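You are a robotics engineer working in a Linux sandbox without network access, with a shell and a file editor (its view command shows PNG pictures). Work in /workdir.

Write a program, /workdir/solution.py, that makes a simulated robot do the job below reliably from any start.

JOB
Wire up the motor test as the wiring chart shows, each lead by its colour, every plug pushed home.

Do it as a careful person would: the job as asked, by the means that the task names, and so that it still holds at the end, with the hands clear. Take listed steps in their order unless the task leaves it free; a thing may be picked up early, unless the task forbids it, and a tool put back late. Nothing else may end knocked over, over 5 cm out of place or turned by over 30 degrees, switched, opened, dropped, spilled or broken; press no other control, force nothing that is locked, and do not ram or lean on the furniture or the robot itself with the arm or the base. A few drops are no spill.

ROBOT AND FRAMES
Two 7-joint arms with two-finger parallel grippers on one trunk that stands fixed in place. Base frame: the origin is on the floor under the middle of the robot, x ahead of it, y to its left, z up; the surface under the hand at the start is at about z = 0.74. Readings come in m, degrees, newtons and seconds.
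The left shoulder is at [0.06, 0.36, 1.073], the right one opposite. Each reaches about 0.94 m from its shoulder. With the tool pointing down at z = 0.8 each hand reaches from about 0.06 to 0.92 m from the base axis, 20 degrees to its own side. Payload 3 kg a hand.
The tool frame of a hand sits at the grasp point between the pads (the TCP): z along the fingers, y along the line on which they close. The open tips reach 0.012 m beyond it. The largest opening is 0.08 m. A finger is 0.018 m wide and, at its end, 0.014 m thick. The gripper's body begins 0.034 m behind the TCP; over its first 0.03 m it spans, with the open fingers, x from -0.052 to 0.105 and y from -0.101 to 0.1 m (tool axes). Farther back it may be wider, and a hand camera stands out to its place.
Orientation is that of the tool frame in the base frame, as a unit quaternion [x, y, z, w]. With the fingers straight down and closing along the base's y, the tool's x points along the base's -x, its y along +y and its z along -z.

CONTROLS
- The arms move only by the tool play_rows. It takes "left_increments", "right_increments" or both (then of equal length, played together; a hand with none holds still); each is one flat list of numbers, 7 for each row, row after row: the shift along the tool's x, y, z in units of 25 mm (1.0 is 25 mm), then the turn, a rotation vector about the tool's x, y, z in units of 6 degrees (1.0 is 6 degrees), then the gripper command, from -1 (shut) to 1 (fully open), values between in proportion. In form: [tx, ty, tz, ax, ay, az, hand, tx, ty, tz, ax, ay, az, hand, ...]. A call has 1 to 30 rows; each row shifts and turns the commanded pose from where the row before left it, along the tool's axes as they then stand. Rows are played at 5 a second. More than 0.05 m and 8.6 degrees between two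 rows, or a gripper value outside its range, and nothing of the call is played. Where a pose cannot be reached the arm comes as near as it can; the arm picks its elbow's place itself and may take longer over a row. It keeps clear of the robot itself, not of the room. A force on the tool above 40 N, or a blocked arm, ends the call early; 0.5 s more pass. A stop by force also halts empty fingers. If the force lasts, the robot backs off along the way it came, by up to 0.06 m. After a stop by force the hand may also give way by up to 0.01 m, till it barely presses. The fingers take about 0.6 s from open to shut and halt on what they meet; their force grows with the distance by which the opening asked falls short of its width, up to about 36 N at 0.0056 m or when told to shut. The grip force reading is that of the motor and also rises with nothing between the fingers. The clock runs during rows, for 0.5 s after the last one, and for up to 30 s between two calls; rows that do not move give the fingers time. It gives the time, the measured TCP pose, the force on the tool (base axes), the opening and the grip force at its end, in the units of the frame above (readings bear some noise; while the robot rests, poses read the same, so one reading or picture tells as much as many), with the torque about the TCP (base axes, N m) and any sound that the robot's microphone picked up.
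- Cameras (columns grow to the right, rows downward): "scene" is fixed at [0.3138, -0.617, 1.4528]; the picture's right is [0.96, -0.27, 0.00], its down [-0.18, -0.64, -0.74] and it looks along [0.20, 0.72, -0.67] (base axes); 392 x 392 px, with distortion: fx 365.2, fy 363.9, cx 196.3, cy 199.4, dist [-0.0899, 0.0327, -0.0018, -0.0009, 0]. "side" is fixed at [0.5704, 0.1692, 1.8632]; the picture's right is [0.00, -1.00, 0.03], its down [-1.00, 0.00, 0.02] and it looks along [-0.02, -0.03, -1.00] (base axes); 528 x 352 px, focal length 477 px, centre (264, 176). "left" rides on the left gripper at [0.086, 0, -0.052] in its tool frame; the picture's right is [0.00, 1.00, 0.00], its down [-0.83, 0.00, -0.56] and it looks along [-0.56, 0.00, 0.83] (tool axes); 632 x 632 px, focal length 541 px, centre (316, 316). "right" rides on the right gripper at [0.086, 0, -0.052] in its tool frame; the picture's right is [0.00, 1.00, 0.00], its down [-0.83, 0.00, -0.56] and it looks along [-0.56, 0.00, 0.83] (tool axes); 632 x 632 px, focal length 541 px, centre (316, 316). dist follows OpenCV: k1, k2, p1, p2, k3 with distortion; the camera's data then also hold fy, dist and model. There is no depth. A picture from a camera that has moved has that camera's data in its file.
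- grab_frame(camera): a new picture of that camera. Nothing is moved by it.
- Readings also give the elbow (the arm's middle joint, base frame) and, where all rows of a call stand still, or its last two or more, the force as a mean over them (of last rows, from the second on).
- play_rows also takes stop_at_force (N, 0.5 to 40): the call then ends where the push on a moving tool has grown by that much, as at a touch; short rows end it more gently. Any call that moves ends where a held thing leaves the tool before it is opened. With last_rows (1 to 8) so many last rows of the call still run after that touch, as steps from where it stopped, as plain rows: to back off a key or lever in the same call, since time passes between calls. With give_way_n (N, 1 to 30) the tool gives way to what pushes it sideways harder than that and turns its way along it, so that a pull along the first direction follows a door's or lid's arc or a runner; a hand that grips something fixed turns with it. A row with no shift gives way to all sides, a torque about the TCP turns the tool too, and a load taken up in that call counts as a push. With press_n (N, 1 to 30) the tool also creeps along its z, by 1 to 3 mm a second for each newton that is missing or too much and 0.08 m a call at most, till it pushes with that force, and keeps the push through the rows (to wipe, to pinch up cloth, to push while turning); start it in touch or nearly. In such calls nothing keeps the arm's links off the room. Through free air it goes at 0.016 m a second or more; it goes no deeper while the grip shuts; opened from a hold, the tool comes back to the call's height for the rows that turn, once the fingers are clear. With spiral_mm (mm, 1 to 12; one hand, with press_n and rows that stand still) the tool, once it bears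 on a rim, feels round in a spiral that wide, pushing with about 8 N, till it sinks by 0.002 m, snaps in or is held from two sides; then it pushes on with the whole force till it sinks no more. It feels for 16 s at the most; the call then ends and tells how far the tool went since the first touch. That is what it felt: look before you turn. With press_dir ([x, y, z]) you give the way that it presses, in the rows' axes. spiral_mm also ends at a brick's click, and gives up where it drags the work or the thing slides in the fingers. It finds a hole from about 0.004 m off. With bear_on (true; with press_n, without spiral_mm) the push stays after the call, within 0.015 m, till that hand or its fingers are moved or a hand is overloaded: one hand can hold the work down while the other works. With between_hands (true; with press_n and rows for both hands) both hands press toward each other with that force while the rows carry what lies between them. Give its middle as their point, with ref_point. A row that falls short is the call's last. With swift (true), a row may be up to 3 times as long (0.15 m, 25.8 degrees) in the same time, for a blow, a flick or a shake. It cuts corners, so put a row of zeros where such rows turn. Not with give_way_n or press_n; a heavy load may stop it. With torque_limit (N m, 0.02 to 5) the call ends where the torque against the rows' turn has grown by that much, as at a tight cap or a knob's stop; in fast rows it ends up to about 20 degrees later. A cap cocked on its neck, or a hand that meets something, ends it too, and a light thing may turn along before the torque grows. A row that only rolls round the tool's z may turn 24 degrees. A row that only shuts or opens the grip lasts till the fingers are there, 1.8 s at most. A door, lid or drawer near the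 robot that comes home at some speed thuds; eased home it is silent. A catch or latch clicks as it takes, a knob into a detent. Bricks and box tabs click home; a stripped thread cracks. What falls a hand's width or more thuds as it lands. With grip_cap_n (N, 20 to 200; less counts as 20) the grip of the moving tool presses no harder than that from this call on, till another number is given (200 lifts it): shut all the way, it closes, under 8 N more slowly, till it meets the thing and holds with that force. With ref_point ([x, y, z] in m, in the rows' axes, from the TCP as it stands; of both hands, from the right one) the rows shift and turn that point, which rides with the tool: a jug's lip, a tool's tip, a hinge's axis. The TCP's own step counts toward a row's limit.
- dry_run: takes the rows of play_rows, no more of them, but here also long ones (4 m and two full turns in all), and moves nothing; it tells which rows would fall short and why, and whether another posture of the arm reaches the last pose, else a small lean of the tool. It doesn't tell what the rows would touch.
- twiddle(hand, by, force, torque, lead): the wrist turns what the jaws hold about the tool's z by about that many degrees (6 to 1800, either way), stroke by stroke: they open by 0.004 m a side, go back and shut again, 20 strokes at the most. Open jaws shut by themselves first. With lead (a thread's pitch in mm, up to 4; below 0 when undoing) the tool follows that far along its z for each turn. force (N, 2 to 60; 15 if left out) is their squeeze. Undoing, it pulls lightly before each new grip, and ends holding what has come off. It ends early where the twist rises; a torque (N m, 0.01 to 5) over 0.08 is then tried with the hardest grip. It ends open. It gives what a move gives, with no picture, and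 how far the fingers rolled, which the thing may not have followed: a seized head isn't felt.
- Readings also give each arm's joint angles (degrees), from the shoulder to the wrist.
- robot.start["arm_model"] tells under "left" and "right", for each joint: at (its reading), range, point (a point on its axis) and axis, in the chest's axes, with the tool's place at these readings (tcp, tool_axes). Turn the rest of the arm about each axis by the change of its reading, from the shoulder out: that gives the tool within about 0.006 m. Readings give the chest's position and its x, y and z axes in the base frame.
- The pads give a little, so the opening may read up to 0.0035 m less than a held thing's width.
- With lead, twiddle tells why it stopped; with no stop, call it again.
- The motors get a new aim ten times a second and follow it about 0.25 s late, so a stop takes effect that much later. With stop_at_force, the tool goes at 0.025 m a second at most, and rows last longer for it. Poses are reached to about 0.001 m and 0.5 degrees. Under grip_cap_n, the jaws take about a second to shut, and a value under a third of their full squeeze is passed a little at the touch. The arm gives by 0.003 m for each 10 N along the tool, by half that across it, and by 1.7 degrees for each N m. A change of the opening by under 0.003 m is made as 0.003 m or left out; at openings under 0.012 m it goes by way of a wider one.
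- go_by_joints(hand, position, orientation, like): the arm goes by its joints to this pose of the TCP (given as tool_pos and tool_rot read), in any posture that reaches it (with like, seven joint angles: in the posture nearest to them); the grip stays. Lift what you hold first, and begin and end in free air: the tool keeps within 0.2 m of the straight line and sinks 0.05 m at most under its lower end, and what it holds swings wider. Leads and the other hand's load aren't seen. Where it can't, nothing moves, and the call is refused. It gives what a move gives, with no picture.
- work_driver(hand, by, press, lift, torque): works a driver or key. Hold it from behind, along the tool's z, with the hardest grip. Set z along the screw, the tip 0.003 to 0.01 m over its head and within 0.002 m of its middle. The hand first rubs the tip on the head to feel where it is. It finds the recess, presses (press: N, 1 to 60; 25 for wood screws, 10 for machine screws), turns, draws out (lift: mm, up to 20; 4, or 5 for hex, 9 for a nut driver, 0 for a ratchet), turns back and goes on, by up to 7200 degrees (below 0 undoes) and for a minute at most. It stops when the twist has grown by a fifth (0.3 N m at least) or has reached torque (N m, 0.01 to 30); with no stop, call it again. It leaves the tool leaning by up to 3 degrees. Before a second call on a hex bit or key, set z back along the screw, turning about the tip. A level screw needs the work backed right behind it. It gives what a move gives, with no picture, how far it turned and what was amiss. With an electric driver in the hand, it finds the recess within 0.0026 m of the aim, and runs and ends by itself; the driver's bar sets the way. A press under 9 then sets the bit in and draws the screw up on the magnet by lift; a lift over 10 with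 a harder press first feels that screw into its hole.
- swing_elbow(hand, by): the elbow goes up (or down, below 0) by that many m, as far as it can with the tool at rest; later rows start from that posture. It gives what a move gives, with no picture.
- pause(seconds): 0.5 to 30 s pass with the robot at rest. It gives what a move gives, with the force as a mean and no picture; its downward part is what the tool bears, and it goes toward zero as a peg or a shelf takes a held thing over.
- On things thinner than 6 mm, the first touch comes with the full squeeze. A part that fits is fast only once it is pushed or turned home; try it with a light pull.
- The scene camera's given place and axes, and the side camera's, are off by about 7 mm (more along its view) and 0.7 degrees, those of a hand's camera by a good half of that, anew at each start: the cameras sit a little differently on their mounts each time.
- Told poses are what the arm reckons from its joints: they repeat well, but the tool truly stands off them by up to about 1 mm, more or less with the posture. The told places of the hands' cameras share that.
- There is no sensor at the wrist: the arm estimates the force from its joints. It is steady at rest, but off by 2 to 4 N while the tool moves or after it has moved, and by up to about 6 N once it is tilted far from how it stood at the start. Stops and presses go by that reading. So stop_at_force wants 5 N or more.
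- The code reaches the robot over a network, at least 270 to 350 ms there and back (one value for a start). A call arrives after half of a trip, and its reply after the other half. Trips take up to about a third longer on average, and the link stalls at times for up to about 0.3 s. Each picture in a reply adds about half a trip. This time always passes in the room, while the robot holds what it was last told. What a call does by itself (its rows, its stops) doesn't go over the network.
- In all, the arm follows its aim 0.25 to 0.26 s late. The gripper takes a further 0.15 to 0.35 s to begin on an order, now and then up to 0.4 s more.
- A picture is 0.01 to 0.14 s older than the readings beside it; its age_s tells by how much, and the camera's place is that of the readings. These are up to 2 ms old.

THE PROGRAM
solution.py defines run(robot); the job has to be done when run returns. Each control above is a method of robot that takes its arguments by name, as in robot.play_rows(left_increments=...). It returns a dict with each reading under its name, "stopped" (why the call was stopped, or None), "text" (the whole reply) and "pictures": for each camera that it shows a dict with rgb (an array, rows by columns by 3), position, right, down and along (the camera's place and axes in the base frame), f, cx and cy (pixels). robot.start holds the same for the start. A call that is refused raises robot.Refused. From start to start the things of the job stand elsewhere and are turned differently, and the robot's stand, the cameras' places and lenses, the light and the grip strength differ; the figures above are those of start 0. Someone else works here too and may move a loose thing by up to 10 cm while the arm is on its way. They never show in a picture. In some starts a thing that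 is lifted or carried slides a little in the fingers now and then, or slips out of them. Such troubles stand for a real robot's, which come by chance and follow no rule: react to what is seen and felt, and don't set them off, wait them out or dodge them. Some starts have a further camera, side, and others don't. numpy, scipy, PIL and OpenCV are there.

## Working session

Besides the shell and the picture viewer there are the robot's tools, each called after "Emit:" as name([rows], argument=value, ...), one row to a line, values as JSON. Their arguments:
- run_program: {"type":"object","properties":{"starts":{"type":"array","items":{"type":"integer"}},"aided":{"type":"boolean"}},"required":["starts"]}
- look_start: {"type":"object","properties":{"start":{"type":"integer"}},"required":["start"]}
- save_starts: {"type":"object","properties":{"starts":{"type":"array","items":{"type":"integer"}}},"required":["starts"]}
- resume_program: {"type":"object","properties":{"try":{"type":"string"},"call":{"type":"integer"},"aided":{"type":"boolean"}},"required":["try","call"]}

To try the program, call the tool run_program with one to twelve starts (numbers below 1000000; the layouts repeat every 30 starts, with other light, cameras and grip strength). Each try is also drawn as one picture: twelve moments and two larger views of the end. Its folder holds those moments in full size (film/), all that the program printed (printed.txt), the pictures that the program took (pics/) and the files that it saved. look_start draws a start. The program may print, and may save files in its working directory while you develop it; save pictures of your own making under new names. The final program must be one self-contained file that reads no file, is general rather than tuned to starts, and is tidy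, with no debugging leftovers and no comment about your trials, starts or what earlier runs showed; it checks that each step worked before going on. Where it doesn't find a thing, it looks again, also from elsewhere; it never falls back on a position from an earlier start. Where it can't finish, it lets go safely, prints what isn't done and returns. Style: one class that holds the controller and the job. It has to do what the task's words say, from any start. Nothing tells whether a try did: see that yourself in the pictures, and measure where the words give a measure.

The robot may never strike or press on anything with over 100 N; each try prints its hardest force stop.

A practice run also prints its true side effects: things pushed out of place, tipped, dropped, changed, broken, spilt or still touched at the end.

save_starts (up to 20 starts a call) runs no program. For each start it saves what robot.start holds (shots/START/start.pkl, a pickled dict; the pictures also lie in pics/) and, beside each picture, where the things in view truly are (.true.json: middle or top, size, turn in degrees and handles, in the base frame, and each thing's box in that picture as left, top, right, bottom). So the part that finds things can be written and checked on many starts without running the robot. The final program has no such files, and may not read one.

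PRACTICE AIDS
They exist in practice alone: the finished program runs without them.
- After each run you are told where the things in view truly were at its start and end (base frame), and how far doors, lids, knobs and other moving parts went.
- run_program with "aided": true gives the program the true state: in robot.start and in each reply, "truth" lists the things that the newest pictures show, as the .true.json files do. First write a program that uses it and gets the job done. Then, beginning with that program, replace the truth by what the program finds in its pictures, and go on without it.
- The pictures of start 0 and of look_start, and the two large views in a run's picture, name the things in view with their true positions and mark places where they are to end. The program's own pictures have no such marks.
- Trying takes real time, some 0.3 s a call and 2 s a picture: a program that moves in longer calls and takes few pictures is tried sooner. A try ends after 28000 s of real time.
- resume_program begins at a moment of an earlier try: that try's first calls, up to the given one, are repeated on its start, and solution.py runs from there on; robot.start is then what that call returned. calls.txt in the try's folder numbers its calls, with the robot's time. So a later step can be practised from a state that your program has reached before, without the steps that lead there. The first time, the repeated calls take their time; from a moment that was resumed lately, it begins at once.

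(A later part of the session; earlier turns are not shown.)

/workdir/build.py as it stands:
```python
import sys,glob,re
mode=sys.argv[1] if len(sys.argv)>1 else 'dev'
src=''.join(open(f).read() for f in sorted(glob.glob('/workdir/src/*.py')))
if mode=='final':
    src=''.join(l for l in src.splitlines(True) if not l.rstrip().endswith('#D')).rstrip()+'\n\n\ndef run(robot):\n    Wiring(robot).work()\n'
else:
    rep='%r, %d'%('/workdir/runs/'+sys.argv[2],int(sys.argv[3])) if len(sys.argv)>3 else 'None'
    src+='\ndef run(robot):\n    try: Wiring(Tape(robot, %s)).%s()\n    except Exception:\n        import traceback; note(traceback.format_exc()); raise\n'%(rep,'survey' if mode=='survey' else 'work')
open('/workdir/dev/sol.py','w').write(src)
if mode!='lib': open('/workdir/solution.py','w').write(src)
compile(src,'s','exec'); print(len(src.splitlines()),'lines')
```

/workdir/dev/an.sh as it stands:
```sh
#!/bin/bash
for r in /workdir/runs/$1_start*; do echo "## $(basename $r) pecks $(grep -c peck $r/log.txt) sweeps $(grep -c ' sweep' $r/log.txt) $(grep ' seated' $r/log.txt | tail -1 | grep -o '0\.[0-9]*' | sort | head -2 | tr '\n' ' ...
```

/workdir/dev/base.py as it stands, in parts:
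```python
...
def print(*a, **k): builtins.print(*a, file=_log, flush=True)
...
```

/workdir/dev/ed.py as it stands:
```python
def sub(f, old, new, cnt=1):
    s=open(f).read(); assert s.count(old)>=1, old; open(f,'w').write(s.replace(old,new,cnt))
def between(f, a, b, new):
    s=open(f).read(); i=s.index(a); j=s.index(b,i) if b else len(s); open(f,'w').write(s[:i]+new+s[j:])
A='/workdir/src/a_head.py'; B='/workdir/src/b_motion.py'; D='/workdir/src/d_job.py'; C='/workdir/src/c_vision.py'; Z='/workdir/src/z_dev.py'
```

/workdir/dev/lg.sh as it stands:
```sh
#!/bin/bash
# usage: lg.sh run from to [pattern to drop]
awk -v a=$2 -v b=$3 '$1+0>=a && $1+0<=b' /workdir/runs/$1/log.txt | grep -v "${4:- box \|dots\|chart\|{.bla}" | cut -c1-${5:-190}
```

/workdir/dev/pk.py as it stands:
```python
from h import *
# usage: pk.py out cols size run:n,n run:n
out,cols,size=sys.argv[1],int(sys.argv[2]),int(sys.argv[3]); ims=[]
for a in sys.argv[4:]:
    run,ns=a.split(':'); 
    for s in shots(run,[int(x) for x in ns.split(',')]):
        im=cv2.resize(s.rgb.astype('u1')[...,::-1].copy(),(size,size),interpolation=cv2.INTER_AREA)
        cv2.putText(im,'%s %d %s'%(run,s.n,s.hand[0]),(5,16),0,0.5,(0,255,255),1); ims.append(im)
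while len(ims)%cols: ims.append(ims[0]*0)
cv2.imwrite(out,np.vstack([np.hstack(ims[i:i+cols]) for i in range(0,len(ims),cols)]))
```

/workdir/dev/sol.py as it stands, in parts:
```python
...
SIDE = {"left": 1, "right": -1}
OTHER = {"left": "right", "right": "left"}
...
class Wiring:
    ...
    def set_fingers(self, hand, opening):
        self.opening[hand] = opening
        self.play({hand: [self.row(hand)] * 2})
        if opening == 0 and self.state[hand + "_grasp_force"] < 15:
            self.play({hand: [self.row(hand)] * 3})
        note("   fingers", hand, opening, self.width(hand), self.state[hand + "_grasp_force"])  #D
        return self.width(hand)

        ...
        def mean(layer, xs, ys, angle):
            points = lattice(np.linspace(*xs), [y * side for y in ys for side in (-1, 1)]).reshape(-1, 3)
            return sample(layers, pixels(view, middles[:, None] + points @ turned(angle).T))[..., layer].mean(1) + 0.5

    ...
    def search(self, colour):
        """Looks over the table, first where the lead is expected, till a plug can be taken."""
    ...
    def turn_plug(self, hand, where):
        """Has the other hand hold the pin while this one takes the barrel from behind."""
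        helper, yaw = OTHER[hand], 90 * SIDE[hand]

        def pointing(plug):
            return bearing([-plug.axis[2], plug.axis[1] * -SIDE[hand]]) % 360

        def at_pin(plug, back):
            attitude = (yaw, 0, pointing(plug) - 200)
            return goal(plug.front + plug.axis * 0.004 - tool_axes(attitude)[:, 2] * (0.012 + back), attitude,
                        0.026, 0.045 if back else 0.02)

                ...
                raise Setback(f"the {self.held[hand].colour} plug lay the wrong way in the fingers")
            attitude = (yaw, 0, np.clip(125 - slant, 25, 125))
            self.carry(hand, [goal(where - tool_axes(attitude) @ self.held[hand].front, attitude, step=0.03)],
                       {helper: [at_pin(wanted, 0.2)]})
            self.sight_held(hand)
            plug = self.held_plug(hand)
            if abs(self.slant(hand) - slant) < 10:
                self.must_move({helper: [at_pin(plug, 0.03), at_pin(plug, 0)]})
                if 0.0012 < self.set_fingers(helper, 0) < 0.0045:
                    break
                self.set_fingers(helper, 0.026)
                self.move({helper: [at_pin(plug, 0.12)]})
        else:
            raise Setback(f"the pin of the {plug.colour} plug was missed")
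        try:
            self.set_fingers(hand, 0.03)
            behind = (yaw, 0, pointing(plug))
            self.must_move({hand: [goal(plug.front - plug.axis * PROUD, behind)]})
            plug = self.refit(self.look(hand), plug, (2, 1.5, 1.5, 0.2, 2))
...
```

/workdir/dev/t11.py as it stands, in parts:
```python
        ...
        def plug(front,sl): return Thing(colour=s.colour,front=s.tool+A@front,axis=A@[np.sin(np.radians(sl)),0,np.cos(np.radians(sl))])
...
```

View /workdir/v/a.png

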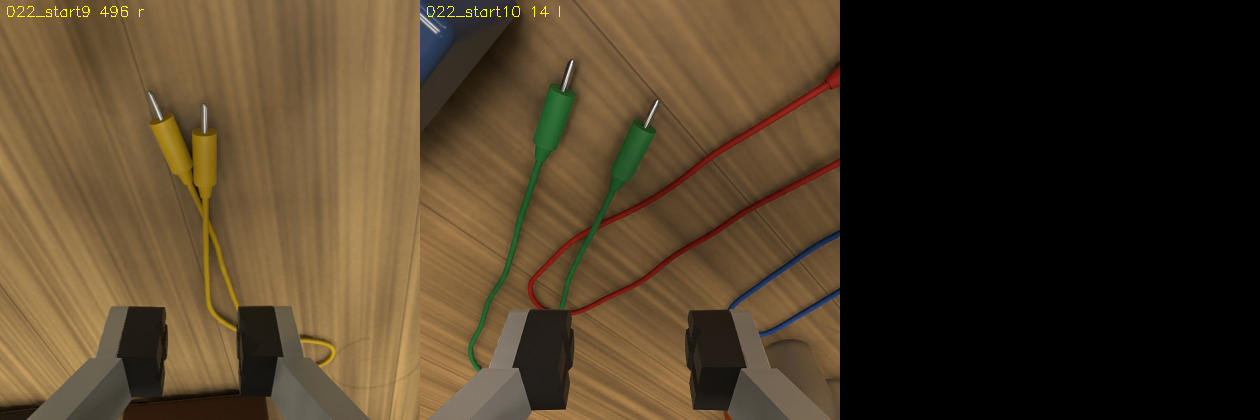

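```bash
cd /workdir/dev; python3 pk.py ../v/a.png 3 480 022_start9:238,244,250; ./lg.sh 022_start9 234 253 'zzz' 190
```

```text
234  508    swing left [0.3382 0.     1.0511] [ 0.  0. 15.] [ 66  -9 -17 130   9  69  45] None
235  510    move left [0.3382 0.     1.0511] [ 0.  0. 15.] err [ 0.3  0.2 -0.2] F [ 0.1 -0.4 -0.4] w 0.0442 q [ 66  -9 -17 130   9  69  45]
237  513    move left [ 0.3692 -0.0421  0.8552] [38.  0.  0.] err [ 0.  -0.7  0.5] F [0.  0.9 0.5] w 0.0204 q [ 65  15 -12 136   6  29  86]
238  513 grasp black left [ 0.3687 -0.0415  0.755 ] [38.  0.  0.] cost 1.5 score 0.90 [ 0.3687 -0.0415  0.7458] -142 TRUE [([0.58, 0.1, 0.783], 53.0, 1), ([0.365, -0.044, 0.746], -142.0, 90)
239  516    move left [ 0.3687 -0.0415  0.79  ] [38.  0.  0.] err [-0.1  0.2 -0.1] F [ 1.3  0.4 -0.2] w 0.0204 q [ 63  25  -9 135  10  21  83]
240  518    move left [ 0.3687 -0.0415  0.755 ] [38.  0.  0.] err [ 0.1  0.6 -0.6] F [0.1 1.1 0. ] w 0.0204 q [ 61  30  -7 133  12  17  82]
241  519    fingers left 0 0.0105 38.6
242  522    move left [ 0.3802 -0.0337  0.97  ] [38.  0.  0.] err [ 0.6  0.8 -0.2] F [ 0.1  2.  -1. ] w 0.0105 q [ 64   1 -13 133   1  46  88]
243  525    move left [0.44  0.144 1.029] [90.  0. 35.] err [-1.5  0.3 -0.4] F [ 0.   0.6 -0.5] w 0.0105 q [ 52 -24 -30 153  34  39  87]
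243  525    move right [ 0.44   -0.0809  1.0872] [ 90.   0. -75.] err [ 0.8 -0.2 -0.4] F [-0.9 -1.8  0.7] w 0.0269 q [  20  -16   -3  149   90   67 -131]
244  525 held score 3.95 sides 0.22 face 1.00 front [13.  -1.5  8.1] slant 94.5 TRUE [[5.0, -0.5, 9.1, -38.0, 130]]
245  529    move right [0.44   0.1146 1.036 ] [ 90.   0. -70.] err [0.2 0.6 0. ] F [-1.4 -1.2  0.1] w 0.0269 q [  32    5   12  130  108   45 -136]
246  531    fingers right 0 0.0105 38.9
247  532    fingers right 0.026 0.0265 0.0
248  534    move right [0.44   0.0016 1.0762] [ 90.   0. -70.] err [1.  0.7 0.5] F [-1.7  0.3  0. ] w 0.0265 q [  25  -10    6  143   96   56 -129]
249  535    move left [0.4385 0.1425 1.0304] [90.  0. 30.] err [ 0.5 -0.1  0.5] F [-0.7 -0.4 -1.3] w 0.0105 q [ 49 -23 -26 152  28  40  93]
249  535    move right [ 0.44   -0.0809  1.0872] [ 90.   0. -75.] err [-0.8 -0.7  0.1] F [ 0.1  0.4 -0.9] w 0.0265 q [  19  -16   -2  150   90   67 -131]
250  535 held score 3.61 sides 0.24 face 1.00 front [12.2 -1.   8.3] slant 96.7 TRUE [[5.6, 0.0, 9.0, -39.0, 129]]
251  539    move right [0.44   0.113  1.0358] [ 90.   0. -73.] err [-0.2  0.3 -0. ] F [-0.5 -0.9  0.2] w 0.0265 q [  31    5   12  131  110   48 -138]
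252  540    fingers right 0 0.0105 38.6
253  542    fingers right 0.026 0.0255 0.1
```

View /workdir/v/a.png

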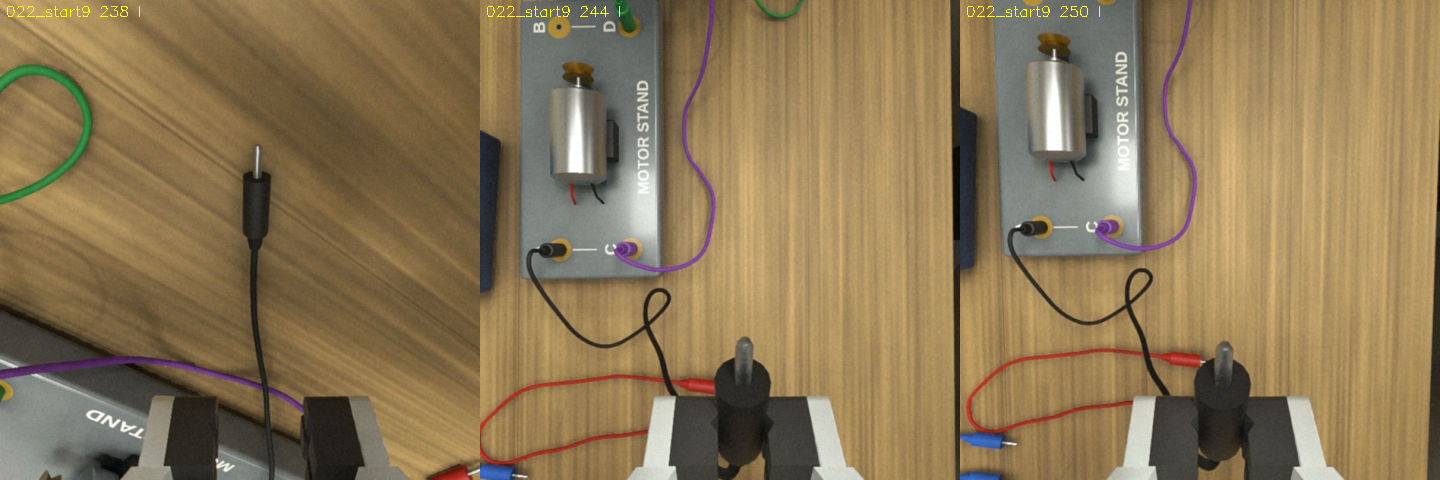

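```bash
cd /workdir; python3 - <<'E'
import re,glob,numpy as np
E=[]
for f in sorted(glob.glob('runs/022_start*/log.txt')):
    o=[]
    for l in open(f):
        m=re.search(r'held score (\S+).*front \[(.*?)\] slant (\S+) TRUE \[\[(.*?)\]',l)
        if m and float(m[3])>60:
            fr=np.array(m[2].split(),float); t=np.array(m[4].split(','),float); e=fr-t[:3]-[9.7,0,0]; E.append([*e,float(m[3])]); o.append('%.1f/%.1f'%(e[0],e[2]))
    print(f[5:16],' '.join(o))
E=np.array(E); print(E.mean(0).round(1),E.std(0).round(1))
E
grep -h "fingers .* 0 0.00[0-4]" runs/022_start*/log.txt | awk '{print $6}' | sort | uniq -c
```

```text
022_start10 -0.1/-1.0 0.0/1.1 -1.1/-0.5 -0.6/-0.9 -0.3/-1.8 0.5/0.5 -1.3/-0.4 -1.2/-0.8 -0.5/1.0 0.2/0.6
022_start11 -1.2/-0.2 -0.5/0.6 -0.5/0.0 -2.1/0.5 -0.2/-0.2 -1.4/-0.6 -1.1/-0.5 -1.2/-0.1 -1.0/1.5 -1.4/0.4
022_start2/ -0.1/0.5 0.4/1.0 0.1/1.0 0.3/1.4 1.0/-0.1 -0.4/0.2 1.1/0.5 -0.2/1.1 -0.1/-0.7 -0.1/-0.5
022_start4/ -0.2/0.3 0.0/0.7 1.0/-0.3 0.6/0.4 0.9/0.1 0.0/-1.3 0.7/-3.7 0.6/-3.2 -0.2/0.7 -0.9/-0.8
022_start5/ -0.3/0.2 0.7/-0.5 0.4/0.2 -0.1/0.8 0.9/-0.8 -0.3/1.5 -0.3/0.3 0.3/-0.3 -0.6/0.9 -0.2/0.8
022_start6/ -1.5/0.4 0.5/-0.5 -0.7/-0.3 -0.8/-0.3 -1.3/0.2 -0.3/0.7 -0.9/0.6 -0.6/1.1 -1.2/0.6
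022_start8/ -2.0/0.5 -1.9/0.2 -0.8/-0.4 -0.5/-0.4 -1.1/0.7 -0.3/-1.6 -0.2/-0.5 0.5/-0.3
022_start9/ -2.0/-0.3 -1.8/0.7 -2.2/0.7 0.0/-0.2 -1.7/-1.0 -3.1/-0.7 -2.9/-1.3 -1.6/-1.2 -2.2/0.5 -2.9/0.4 -2.3/0.4 -2.1/0.7 -0.5/-0.3 -3.4/0.5 -2.5/0.2 -1.7/0.1 -1.6/0.8 -0.8/0.8
[-0.7 -0.   0.  90.6] [1.  0.7 0.9 2.9]
      6 0.002
     10 0.0021
     24 0.0022
     36 0.0023
     17 0.0024
      1 0.0042
```

```bash
cd /workdir; cat > dev/e32.py <<'E'
from ed import *
sub(D,"helper, yaw = OTHER[hand], 90 * SIDE[hand]\n","helper, yaw, clearance = OTHER[hand], 90 * SIDE[hand], 0.0046\n")
sub(D,"plug.front + plug.axis * 0.004 - tool_axes","plug.front + plug.axis * clearance - tool_axes")
sub(D,'''                if 0.0012 < self.set_fingers(helper, 0) < 0.0045:
                    break
''','''                width = self.set_fingers(helper, 0)
                if 0.0012 < width < 0.0045:
                    break
                clearance += 0.0013 if width > 0.0045 else -0.001
''')
E
cd dev; python3 e32.py; cd ..; python3 build.py dev
```

```text
1576 lines
```

Emit:
run_program(starts=[8,3,12,13,14,15,16,17], aided=true)

```text
start 8: the program ran to its end; ended at 961 s after 436 calls; force stops 0; side effects: none; picture: runs/024_start8/film.png
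truly, at the start (base frame, m): red lead middle [0.689, 0.355, 0.742]; red plug middle [0.558, 0.38, 0.746], turned -92.0 degrees; red plug middle [0.556, 0.34, 0.746], turned -92.0 degrees; yellow lead middle [0.524, -0.381, 0.742]; yellow plug middle [0.407, -0.317, 0.746], turned -110.0 degrees; yellow plug middle [0.393, -0.354, 0.746], turned -110.0 degrees; blue lead middle [0.526, 0.394, 0.742]; blue plug middle [0.402, 0.376, 0.746], turned -89.0 degrees; blue plug middle [0.402, 0.336, 0.746], turned -89.0 degrees; black lead middle [0.634, -0.236, 0.743]; black plug middle [0.505, -0.197, 0.746], turned -98.0 degrees; black plug middle [0.5, -0.237, 0.746], turned -98.0 degrees; green lead middle [0.548, 0.28, 0.742]; green plug middle [0.414, 0.294, 0.746], turned -88.0 degrees; green plug middle [0.416, 0.254, 0.746], turned -88.0 degrees; purple lead middle [0.505, -0.192, 0.742]
truly, at the end (base frame, m): red lead middle [0.626, 0.126, 0.824]; red plug middle [0.644, 0.041, 0.801], turned -126.0 degrees; red plug middle [0.633, 0.13, 0.821], turned 98.0 degrees; yellow lead middle [0.558, -0.067, 0.815]; yellow plug middle [0.64, -0.007, 0.801], turned -73.0 degrees; yellow plug middle [0.628, -0.136, 0.801], turned 89.0 degrees; blue lead middle [0.587, -0.042, 0.803]; blue plug middle [0.532, -0.003, 0.783], turned 172.0 degrees; blue plug middle [0.638, -0.081, 0.801], turned -142.0 degrees; black lead middle [0.558, 0.132, 0.814]; black plug middle [0.54, 0.187, 0.783], turned 90.0 degrees; black plug middle [0.638, 0.2, 0.821], turned 122.0 degrees; green lead middle [0.422, -0.116, 0.791]; green plug middle [0.472, -0.001, 0.783], turned 109.0 degrees; green plug middle [0.466, -0.14, 0.801], turned -127.0 degrees; purple lead middle [0.455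, 0.036, 0.8]
All plugs are home as the chart shows.

start 3: the program ran to its end; ended at 970 s after 447 calls; force stops 0; side effects: none; picture: runs/024_start3/film.png
truly, at the start (base frame, m): red lead middle [0.737, 0.339, 0.743]; red plug middle [0.604, 0.328, 0.746], turned -81.0 degrees; red plug middle [0.612, 0.289, 0.746], turned -77.0 degrees; yellow lead middle [0.63, -0.406, 0.742]; yellow plug middle [0.496, -0.414, 0.746], turned -78.0 degrees; yellow plug middle [0.504, -0.453, 0.746], turned -78.0 degrees; blue lead middle [0.654, 0.375, 0.743]; blue plug middle [0.519, 0.394, 0.746], turned -90.0 degrees; blue plug middle [0.524, 0.354, 0.746], turned -88.0 degrees; black lead middle [0.579, -0.244, 0.742]; black plug middle [0.447, -0.278, 0.746], turned -51.0 degrees; black plug middle [0.472, -0.309, 0.746], turned -51.0 degrees; green lead middle [0.614, 0.198, 0.742]; green plug middle [0.491, 0.234, 0.746], turned -109.0 degrees; green plug middle [0.477, 0.195, 0.746], turned -109.0 degrees; purple lead middle [0.739, -0.331, 0.742]
truly, at the end (base frame, m): red lead middle [0.607, 0.055, 0.839]; red plug middle [0.673, 0.073, 0.821], turned -115.0 degrees; red plug middle [0.695, -0.006, 0.801], turned -106.0 degrees; yellow lead middle [0.637, -0.152, 0.816]; yellow plug middle [0.695, -0.054, 0.801], turned -97.0 degrees; yellow plug middle [0.683, -0.188, 0.801], turned 87.0 degrees; blue lead middle [0.588, -0.121, 0.804]; blue plug middle [0.681, -0.132, 0.801], turned -49.0 degrees; blue plug middle [0.584, -0.061, 0.783], turned 178.0 degrees; black lead middle [0.602, 0.167, 0.801]; black plug middle [0.591, 0.129, 0.783], turned 102.0 degrees; black plug middle [0.675, 0.143, 0.821], turned 130.0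 degrees; green lead middle [0.456, -0.119, 0.79]; green plug middle [0.524, -0.059, 0.783], turned 102.0 degrees; green plug middle [0.519, -0.193, 0.801], turned -131.0 degrees; purple lead middle [0.488, 0.012, 0.788]
All plugs are home as the chart shows.

start 12: the program ran to its end; ended at 965 s after 431 calls; force stops 0; side effects: none; picture: runs/024_start12/film.png
truly, at the start (base frame, m): red lead middle [0.581, 0.373, 0.742]; red plug middle [0.447, 0.382, 0.746], turned -85.0 degrees; red plug middle [0.45, 0.342, 0.746], turned -85.0 degrees; yellow lead middle [0.781, -0.349, 0.742]; yellow plug middle [0.648, -0.328, 0.746], turned -90.0 degrees; yellow plug middle [0.648, -0.368, 0.746], turned -90.0 degrees; blue lead middle [0.711, 0.42, 0.742]; blue plug middle [0.582, 0.454, 0.746], turned -97.0 degrees; blue plug middle [0.577, 0.414, 0.746], turned -93.0 degrees; black lead middle [0.599, -0.246, 0.746]; black plug middle [0.476, -0.198, 0.746], turned -103.0 degrees; black plug middle [0.467, -0.238, 0.746], turned -103.0 degrees; green lead middle [0.547, 0.189, 0.771]; green plug middle [0.426, 0.188, 0.746], turned -85.0 degrees; green plug middle [0.429, 0.147, 0.746], turned -85.0 degrees; purple lead middle [0.664, -0.228, 0.742]
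truly, at the end (base frame, m): red lead middle [0.626, 0.078, 0.807]; red plug middle [0.698, 0.13, 0.821], turned 94.0 degrees; red plug middle [0.695, 0.044, 0.801], turned -133.0 degrees; yellow lead middle [0.636, -0.107, 0.831]; yellow plug middle [0.695, -0.004, 0.801], turned -63.0 degrees; yellow plug middle [0.679, -0.13, 0.801], turned 85.0 degrees; blue lead middle [0.607, -0.093, 0.801]; blue plug middle [0.593, 0.01, 0.783], turned 174.0 degrees; blue plug middle [0.674, -0.074, 0.801], turned -107.0 degrees; black lead middle [0.609, 0.177, 0.802]; black plug middle [0.687, 0.199, 0.821], turned 92.0 degrees; black plug middle [0.593, 0.2, 0.783], turned -48.0 degrees; green lead middle [0.522, -0.053, 0.799]; green plug middle [0.485, -0.129, 0.801], turned 40.0 degrees; green plug middle [0.533, 0.01, 0.783], turned 109.0 degrees; purple lead middle [0.485, 0.045, 0.788]
All plugs are home as the chart shows.

start 13: the program ran to its end; ended at 1023 s after 470 calls; force stops 0; side effects: none; picture: runs/024_start13/film.png
truly, at the start (base frame, m): red lead middle [0.592, 0.308, 0.742]; red plug middle [0.457, 0.322, 0.746], turned -82.0 degrees; red plug middle [0.463, 0.281, 0.746], turned -82.0 degrees; yellow lead middle [0.768, -0.493, 0.742]; yellow plug middle [0.675, -0.396, 0.746], turned -128.0 degrees; yellow plug middle [0.651, -0.427, 0.746], turned -128.0 degrees; blue lead middle [0.652, 0.389, 0.742]; blue plug middle [0.518, 0.374, 0.746], turned -75.0 degrees; blue plug middle [0.529, 0.336, 0.746], turned -75.0 degrees; black lead middle [0.601, -0.2, 0.77]; black plug middle [0.496, -0.212, 0.746], turned -86.0 degrees; black plug middle [0.499, -0.252, 0.746], turned -86.0 degrees; green lead middle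 [0.609, 0.185, 0.742]; green plug middle [0.502, 0.193, 0.746], turned -125.0 degrees; green plug middle [0.479, 0.16, 0.746], turned -125.0 degrees; purple lead middle [0.673, -0.293, 0.742]
truly, at the end (base frame, m): red lead middle [0.679, 0.014, 0.813]; red plug middle [0.748, -0.006, 0.801], turned -36.0 degrees; red plug middle [0.729, 0.082, 0.821], turned 98.0 degrees; yellow lead middle [0.723, -0.138, 0.808]; yellow plug middle [0.757, -0.053, 0.801], turned -43.0 degrees; yellow plug middle [0.733, -0.18, 0.801], turned 84.0 degrees; blue lead middle [0.631, -0.132, 0.819]; blue plug middle [0.628, -0.048, 0.783], turned 171.0 degrees; blue plug middle [0.737, -0.124, 0.801], turned -24.0 degrees; black lead middle [0.597, 0.13, 0.828]; black plug middle [0.725, 0.152, 0.821], turned 46.0 degrees; black plug middle [0.628, 0.142, 0.783], turned 122.0 degrees; green lead middle [0.526, -0.154, 0.788]; green plug middle [0.567, -0.048, 0.783], turned 109.0 degrees; green plug middle [0.566, -0.194, 0.801], turned 149.0 degrees; purple lead middle [0.517, -0.018, 0.791]
All plugs are home as the chart shows.

start 14: the program ran to its end; ended at 1409 s after 757 calls; force stops 0; side effects: none; picture: runs/024_start14/film.png
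truly, at the start (base frame, m): red lead middle [0.741, 0.33, 0.742]; red plug middle [0.608, 0.324, 0.746], turned -79.0 degrees; red plug middle [0.615, 0.284, 0.746], turned -79.0 degrees; yellow lead middle [0.777, -0.487, 0.742]; yellow plug middle [0.675, -0.4, 0.746], turned -122.0 degrees; yellow plug middle [0.653, -0.434, 0.746], turned -122.0 degrees; blue lead middle [0.552, 0.351, 0.742]; blue plug middle [0.444, 0.429, 0.746], turned -117.0 degrees; blue plug middle [0.425, 0.394, 0.746], turned -117.0 degrees; black lead middle [0.554, -0.225, 0.742]; black plug middle [0.426, -0.193, 0.746], turned -56.0 degrees; black plug middle [0.448, -0.227, 0.746], turned -56.0 degrees; green lead middle [0.731, 0.202, 0.742]; green plug middle [0.603, 0.242, 0.746], turned -98.0 degrees; green plug middle [0.597, 0.201, 0.746], turned -98.0 degrees; purple lead middle [0.584, -0.434, 0.742]
truly, at the end (base frame, m): red lead middle [0.675, 0.407, 0.742]; red plug middle [0.512, 0.455, 0.746], turned -105.0 degrees; red plug middle [0.614, 0.282, 0.746], turned -58.0 degrees; yellow lead middle [0.777, -0.487, 0.742]; yellow plug middle [0.675, -0.4, 0.746], turned -122.0 degrees; yellow plug middle [0.653, -0.434, 0.746], turned -122.0 degrees; blue lead middle [0.522, 0.017, 0.787]; blue plug middle [0.342, 0.067, 0.746], turned -108.0 degrees; blue plug middle [0.562, -0.055, 0.746], turned 4.0 degrees; black lead middle [0.561, 0.223, 0.825]; black plug middle [0.539, 0.24, 0.784], turned 120.0 degrees; black plug middle [0.657, 0.158, 0.821], turned 94.0 degrees; green lead middle [0.553, -0.074, 0.793]; green plug middle [0.527, 0.042, 0.783], turned 177.0 degrees; purple lead middle [0.508, 0.017, 0.818]; purple plug middle [0.481, 0.225, 0.783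], turned -118.0 degrees
Not done: no red plug in supply POS; no red plug in switch IN; no yellow plug in switch OUT; no yellow plug in ammeter POS; no blue plug in ammeter NEG; no blue plug in stand B; no green plug in stand D; no purple plug in stand C.

start 15: the program ran to its end; ended at 921 s after 429 calls; force stops 0; side effects: none; picture: runs/024_start15/film.png
truly, at the start (base frame, m): red lead middle [0.65, 0.215, 0.742]; red plug middle [0.525, 0.245, 0.746], turned -105.0 degrees; red plug middle [0.514, 0.206, 0.746], turned -105.0 degrees; yellow lead middle [0.647, -0.447, 0.744]; yellow plug middle [0.52, -0.489, 0.746], turned -63.0 degrees; yellow plug middle [0.537, -0.524, 0.746], turned -62.0 degrees; blue lead middle [0.661, 0.382, 0.742]; blue plug middle [0.525, 0.388, 0.746], turned -66.0 degrees; blue plug middle [0.541, 0.351, 0.746], turned -66.0 degrees; black lead middle [0.595, -0.386, 0.742]; black plug middle [0.489, -0.303, 0.746], turned -119.0 degrees; black plug middle [0.47, -0.338, 0.746], turned -119.0 degrees; green lead middle [0.738, 0.159, 0.742]; green plug middle [0.607, 0.186, 0.746], turned -93.0 degrees; green plug middle [0.605, 0.146, 0.746], turned -93.0 degrees; purple lead middle [0.735, -0.428, 0.744]
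truly, at the end (base frame, m): red lead middle [0.661, -0.046, 0.834]; red plug middle [0.745, -0.056, 0.801], turned -75.0 degrees; red plug middle [0.729, 0.022, 0.821], turned 100.0 degrees; yellow lead middle [0.666, -0.169, 0.823]; yellow plug middle [0.743, -0.242, 0.801], turned 98.0 degrees; yellow plug middle [0.745, -0.104, 0.801], turned 152.0 degrees; blue lead middle [0.62, -0.194, 0.82]; blue plug middle [0.734, -0.187, 0.801], turned -49.0 degrees; blue plug middle [0.642, -0.105, 0.783], turned 173.0 degrees; black lead middle [0.645, 0.142, 0.799]; black plug middle [0.731, 0.092, 0.821], turned -97.0 degrees; black plug middle [0.649, 0.085, 0.783], turned 34.0 degrees; green lead middle [0.508, -0.206, 0.792]; green plug middle [0.582, -0.103, 0.783], turned 103.0 degrees; green plug middle [0.565, -0.244, 0.801], turned -103.0 degrees; purple lead middle [0.554, -0.044, 0.797]
All plugs are home as the chart shows.

start 16: the program ran to its end; ended at 970 s after 432 calls; force stops 0; side effects: none; picture: runs/024_start16/film.png
truly, at the start (base frame, m): red lead middle [0.506, 0.246, 0.742]; red plug middle [0.373, 0.237, 0.746], turned -78.0 degrees; red plug middle [0.381, 0.198, 0.746], turned -78.0 degrees; yellow lead middle [0.561, -0.414, 0.742]; yellow plug middle [0.433, -0.455, 0.746], turned -63.0 degrees; yellow plug middle [0.451, -0.491, 0.746], turned -63.0 degrees; blue lead middle [0.696, 0.274, 0.742]; blue plug middle [0.588, 0.354, 0.746], turned -118.0 degrees; blue plug middle [0.57, 0.318, 0.746], turned -118.0 degrees; black lead middle [0.527, -0.298, 0.743]; black plug middle [0.39, -0.293, 0.746], turned -71.0 degrees; black plug middle [0.403, -0.332, 0.746], turned -72.0 degrees; green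 lead middle [0.676, 0.156, 0.742]; green plug middle [0.56, 0.21, 0.746], turned -119.0 degrees; green plug middle [0.54, 0.175, 0.746], turned -119.0 degrees; purple lead middle [0.609, -0.326, 0.742]
truly, at the end (base frame, m): red lead middle [0.608, 0.025, 0.82]; red plug middle [0.645, -0.056, 0.801], turned 81.0 degrees; red plug middle [0.638, 0.025, 0.821], turned 92.0 degrees; yellow lead middle [0.557, -0.162, 0.822]; yellow plug middle [0.645, -0.104, 0.801], turned 26.0 degrees; yellow plug middle [0.63, -0.227, 0.801], turned 92.0 degrees; blue lead middle [0.556, -0.132, 0.802]; blue plug middle [0.639, -0.172, 0.801], turned 171.0 degrees; blue plug middle [0.544, -0.084, 0.783], turned 168.0 degrees; black lead middle [0.55, 0.103, 0.808]; black plug middle [0.642, 0.095, 0.821], turned -140.0 degrees; black plug middle [0.543, 0.106, 0.783], turned 33.0 degrees; green lead middle [0.394, -0.139, 0.79]; green plug middle [0.42, -0.225, 0.801], turned -86.0 degrees; green plug middle [0.484, -0.084, 0.783], turned 113.0 degrees; purple lead middle [0.413, -0.034, 0.797]
All plugs are home as the chart shows.

start 17: the program ran to its end; ended at 1471 s after 724 calls; force stops 1, the hardest at 44 N; side effects: none; picture: runs/024_start17/film.png
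truly, at the start (base frame, m): red lead middle [0.543, 0.415, 0.742]; red plug middle [0.417, 0.462, 0.746], turned -102.0 degrees; red plug middle [0.409, 0.422, 0.746], turned -102.0 degrees; yellow lead middle [0.53, -0.323, 0.742]; yellow plug middle [0.418, -0.249, 0.746], turned -115.0 degrees; yellow plug middle [0.401, -0.285, 0.746], turned -115.0 degrees; blue lead middle [0.459, 0.382, 0.746]; blue plug middle [0.375, 0.372, 0.746], turned -125.0 degrees; blue plug middle [0.352, 0.339, 0.746], turned -125.0 degrees; black lead middle [0.467, -0.138, 0.743]; black plug middle [0.352, -0.081, 0.746], turned -59.0 degrees; black plug middle [0.373, -0.115, 0.746], turned -59.0 degrees; green lead middle [0.604, 0.347, 0.742]; green plug middle [0.473, 0.375, 0.746], turned -93.0 degrees; green plug middle [0.47, 0.335, 0.746], turned -93.0 degrees; purple lead middle [0.564, -0.257, 0.742]
truly, at the end (base frame, m): red lead middle [0.543, 0.423, 0.742]; red plug middle [0.416, 0.462, 0.746], turned -102.0 degrees; red plug middle [0.408, 0.423, 0.746], turned -101.0 degrees; yellow lead middle [0.527, -0.332, 0.742]; yellow plug middle [0.407, -0.275, 0.746], turned -116.0 degrees; yellow plug middle [0.401, -0.29, 0.746], turned -118.0 degrees; blue lead middle [0.566, -0.188, 0.769]; blue plug middle [0.65, -0.274, 0.746], turned -16.0 degrees; blue plug middle [0.571, -0.19, 0.746], turned 102.0 degrees; black lead middle [0.545, 0.256, 0.792]; black plug middle [0.619, 0.255, 0.821], turned 111.0 degrees; black plug middle [0.518, 0.215, 0.783], turned 139.0 degrees; green lead middle [0.404, -0.128, 0.805]; green plug middle [0.429, -0.223, 0.802], turned 61.0 degrees; green plug middle [0.482, 0.019, 0.783], turned 121.0 degrees; purple lead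 middle [0.457, 0.002, 0.816]
Not done: no red plug in supply POS; no red plug in switch IN; no yellow plug in switch OUT; no yellow plug in ammeter POS; no blue plug in ammeter NEG; no blue plug in stand B; no green plug in stand D; no purple plug in stand C.
```

```bash
cd /workdir; dev/an.sh 024 130 | grep -v "STOP stopped in row . (.* hand): the force on the tool changed" | head -70
```

```text
## 024_start12 pecks 27 sweeps 0 0.88 0.95 
210  477 press 26 False [0.6885 0.1984 0.8012] F [-3.8  2.  24.7] w 0.0111
216  487 press 30 True [0.6885 0.1989 0.7938] F [-5.9  6.2 28.4] w 0.0112
## 024_start13 pecks 26 sweeps 4 0.89 0.93 
 22   52 SETBACK the green plug lay the wrong way in the fingers 
 62  146 press 26 False [ 0.5666 -0.1936  0.7779] F [-7.   0.4 23.1] w 0.0115
 68  155 press 30 True [ 0.5674 -0.1936  0.7703] F [-8.4  0.9 26.9] w 0.0115
454  992 press 26 False [ 0.757  -0.0527  0.78  ] F [-12.   -3.   24.8] w 0.0111
460 1001 press 30 True [ 0.7592 -0.0529  0.7745] F [-11.   -3.4  27.7] w 0.0115
## 024_start14 pecks 86 sweeps 0 0.0 0.0 
 21   51 SETBACK the green plug lay the wrong way in the fingers 
174  386 outward
197  441 press 26 False [0.5931 0.146  0.7625] F [-9.  -7.7 26.4] w 0.0113
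203  450 press 30 True [0.5941 0.1461 0.7561] F [-5.1 -9.1 29.2] w 0.0113
278  568 SLID the black plug did not find the socket supply NEG
328  637 SLID the black plug did not find the socket supply NEG
377  706 SLID the black plug did not find the socket supply NEG
377  706 SETBACK the black plug did not find the socket supply NEG 
384  720 shake
387  727 shake
458  843 SLID the black plug did not find the socket supply NEG
503  908 SLID the black plug did not find the socket supply NEG
553  977 SLID the black plug did not find the socket supply NEG
553  977 SETBACK the black plug did not find the socket supply NEG 
561  993 shake
564  999 shake
594 1072 STOP stopped in row 14 (left hand): the force on the tool changed by as much as was asked; the commanded pose now lies on
595 1074 SETBACK the fingers did not close on the black plug alone 
608 1097 grasp black left [0.6066 0.5079 0.7551] [35.  0.  0.] RUNUP 0.04 cost 7.0 score 0.77 [0.6066 0.5079 0.7459] -145 TRUE [([
666 1219 SETBACK the socket stand B was not where it had been 
721 1342 press 26 False [ 0.5709 -0.0556  0.7412] F [-6.6  4.5 25.9] w 0.0107
722 1344 rise 0.40 SPRANG None
726 1349 SETBACK the blue plug fell out of its socket 
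## 024_start15 pecks 23 sweeps 0 0.0 0.55 
346  750 grasp yellow right [ 0.5225 -0.4939  0.7551] [28.  0.  0.] RUNUP 0.04 cost 4.4 score 0.96 [ 0.5225 -0.4939  0.7459] -152 
## 024_start16 pecks 24 sweeps 1 0.93 0.93 
277  628 SWING REFUSED right [ 0.638  -0.1723  0.9685] [180.002    0.      -0.0601] it found no way there; nothing moved
## 024_start17 pecks 57 sweeps 2 0.0 0.0 
157  352 outward
179  401 SETBACK the socket stand A was not where it had been 
229  507 SETBACK the socket stand A was not where it had been 
278  612 SETBACK the socket stand A was not where it had been 
286  629 shake
289  636 shake
380  806 SLID the black plug did not find the socket stand A
432  886 SLID the black plug did not find the socket stand A
527 1101 SETBACK an arm did not get where it was sent 
567 1187 SETBACK the socket stand B was not where it had been 
679 1379 SLID the blue plug did not find the socket stand B
686 1392 STOP stopped in row 4 (right hand): the force on the tool passed its limit at 44 N (the readings are from after the stop)
686 1392 SETBACK an arm did not get where it was sent 
## 024_start3 pecks 29 sweeps 0 0.95 0.95 
159  351 outward
398  867 press 26 False [ 0.6839 -0.1872  0.7825] F [-10.5  -4.1  26.1] w 0.011
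404  876 press 30 True [ 0.6832 -0.1876  0.7775] F [-11.5  -6.   29.5] w 0.011
## 024_start8 pecks 25 sweeps 1 0.92 0.93 
 83  186 outward
150  339 outward
314  700 press 26 False [0.6321 0.1309 0.7998] F [-8.4  3.2 25.8] w 0.0105
320  709 press 30 True [0.6312 0.1307 0.7958] F [-8.6 -1.1 28.8] w 0.0111
```

View /workdir/runs/024_start14/film.png

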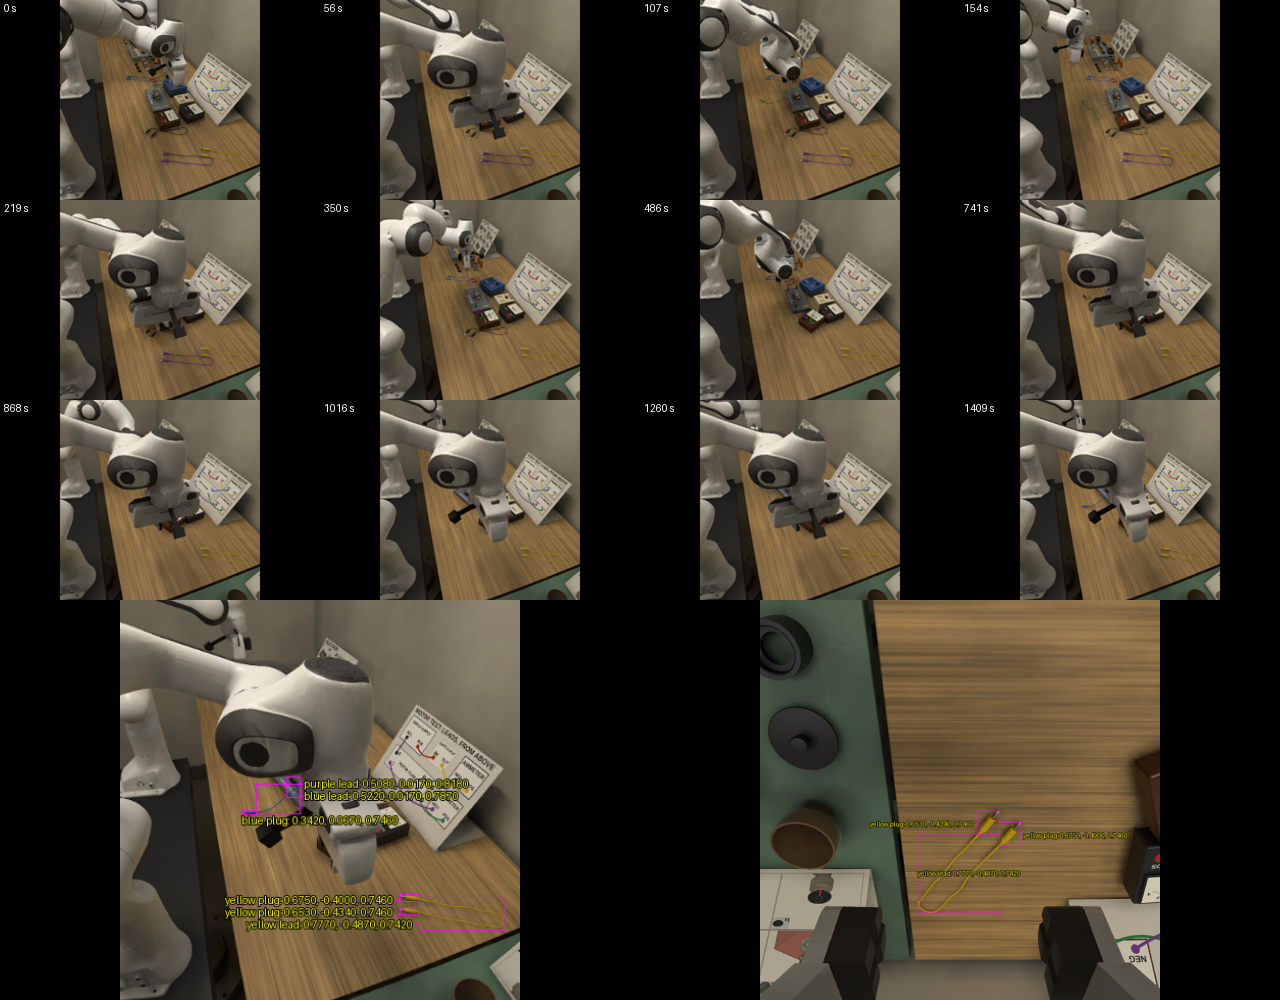

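```bash
cd /workdir/dev; grep " box \|=====" ../runs/024_start14/log.txt | cut -c1-140 | head -40; ./lg.sh 024_start14 166 250 ' box \|swing\|fingers\|rise\| held\|hindr' 150 | grep -v "move" | head -40
```

```text
  9    9 box supply [(([0.682, 0.123]), 3, 0.9), (([0.627, 0.125]), 0, -0.05), (([0.661, 0.152]), -36, -0.13)]
  9    9 box switch [(([ 0.696, -0.031]), 0, 1.33), (([ 0.703, -0.001]), -36, 0.61), (([ 0.706, -0.06 ]), 36, 0.5)]
  9    9 box ammeter [(([ 0.679, -0.161]), 7, 1.3), (([ 0.519, -0.159]), -1, 0.86), (([ 0.678, -0.126]), -21, 0.51)]
  9    9 box voltmeter [(([ 0.519, -0.159]), -1, 1.17), (([ 0.518, -0.129]), -21, 0.59), (([ 0.519, -0.193]), 30, 0.58)]
  9    9 box stand [(([0.559, 0.05 ]), -2, 0.94), (([0.762, 0.124]), 3, 0.31), (([0.66 , 0.121]), 3, 0.3)]
 12   27 ===== green ['stand D', 'voltmeter POS']
 28   69 ===== green ['stand D', 'voltmeter POS']
 65  146 ===== green ['voltmeter POS']
101  225 ===== purple ['stand C', 'voltmeter NEG']
134  297 ===== purple ['stand C']
168  369 ===== black ['supply NEG', 'stand A']
206  456 ===== black ['supply NEG']
389  733 ===== black ['supply NEG']
578 1026 box supply [(([0.668, 0.123]), 17, 0.86), (([0.646, 0.104]), 66, 0.48), (([0.691, 0.168]), -72, 0.15)]
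578 1026 box ammeter [(([ 0.679, -0.161]), 6, 1.29), (([ 0.68 , -0.127]), -21, 0.48), (([0.961, 0.158]), -90, 0.44)]
578 1026 box voltmeter [(([ 0.543, -0.193]), 24, 0.96), (([ 0.533, -0.164]), -3, 0.8), (([ 0.559, -0.22 ]), 54, 0.72)]
578 1026 box stand [(([0.532, 0.139]), 15, 0.69), (([1.075, 0.06 ]), 36, 0.24), (([0.747, 0.143]), 12, 0.31)]
578 1026 ===== black ['supply NEG']
596 1076 ===== black ['supply NEG']
636 1157 ===== blue ['ammeter NEG', 'stand B']
684 1249 box ammeter [(([ 0.68 , -0.161]), 7, 1.3), (([0.694, 0.112]), 12, 0.74), (([0.672, 0.088]), 84, 0.72)]
684 1249 box stand [(([0.7  , 0.147]), -78, 0.45), (([0.666, 0.113]), -72, 0.68), (([0.532, 0.139]), 15, 0.68)]
684 1249 ===== blue ['ammeter NEG', 'stand B']
739 1367 box ammeter [(([ 0.68 , -0.161]), 7, 1.29), (([0.691, 0.111]), 18, 0.71), (([0.779, 0.09 ]), 6, 0.58)]
739 1367 box stand [(([0.701, 0.151]), -81, 0.47), (([0.666, 0.113]), -72, 0.7), (([0.532, 0.139]), 15, 0.67)]
755 1397 box ammeter [(([ 0.679, -0.161]), 7, 1.3), (([0.691, 0.111]), 18, 0.69), (([0.78 , 0.091]), 6, 0.58)]
755 1397 box stand [(([0.703, 0.149]), -81, 0.47), (([0.663, 0.117]), -69, 0.7), (([0.532, 0.139]), 15, 0.67)]
166  366 home stand C True [ 0.6 -0.1 13.4] tip_error 1.4
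168  369 ===== black ['supply NEG', 'stand A']
171  378 grasp black right [ 0.4291 -0.1919  0.755 ] [33.  0.  0.]  0 cost 3.6 score 0.53 [ 0.4291 -0.1919  0.7458] -147 TRUE [([0.426, -0.193, 0.746]
174  386 outward
176  392 spot [0.36  0.08  0.746] cost 0.0 room 0.146 apart 0.305 anchor 0.242
188  421 insert stand A right yaw 200.0
191  430 ring [-0.3  0.6  0. ] 0.28
191  430    ridge black 0.32 0.17 0.0038
193  433 ring [-0.6 -0.1  0. ] 0.34
195  437 peck (0, 0) start [-0.5  0.1  3.2] end [-0.8 -0.5 -4. ] depth 4.0 F [-3.1 -1.4  6.7]
196  438 peck (0, 0) start [-0.5  0.1  3.2] end [-1.  -0.9 -7.5] depth 7.5 F [-2.9 -0.4  5.2]
197  441 press 26 False [0.5931 0.146  0.7625] F [-9.  -7.7 26.4] w 0.0113
203  450 press 30 True [0.5941 0.1461 0.7561] F [-5.1 -9.1 29.2] w 0.0113
204  452 home stand A True [ 2.   0.6 16.8] tip_error 1.4
206  456 ===== black ['supply NEG']
212  470 grasp black left [0.3977 0.0253 0.7551] [48.  0.  0.]  0 cost 2.4 score 0.90 [0.3977 0.0253 0.7459] -120 TRUE [([0.592, 0.145, 0.783], 15.0, 
227  502 insert supply NEG left yaw -180.0597564081918
230  510 ring [-5.4 -2.8  0. ] 0.10
232  513 ring [0.7 0.3 0. ] 0.10
234  518 peck (0, 0) start [-0.1  0.1  2.7] end [ 0.1 -0.2 -0.2] depth 0.2 F [-1.2  2.   9.6]
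238  522 peck (0, 0) start [-0.5 -0.5  2.5] end [ 0.2 -0.6  0.2] depth -0.0 F [-1.9  0.4  9.4]
242  527 peck (1.3, 0) start [0.  0.4 2.4] end [ 0.1 -0.2 -0.1] depth 0.1 F [-3.1  3.4  9.3]
246  532 peck (-1.3, 0) start [ 0.6 -0.   3.9] end [ 0.5 -0.4 -0.1] depth 0.1 F [-0.3  2.2  7.6]
250  536 peck (0, 1.4) start [-0.2  0.6  2.8] end [-0.2  0.1 -0.2] depth 0.2 F [-3.1  1.9  9.2]
```

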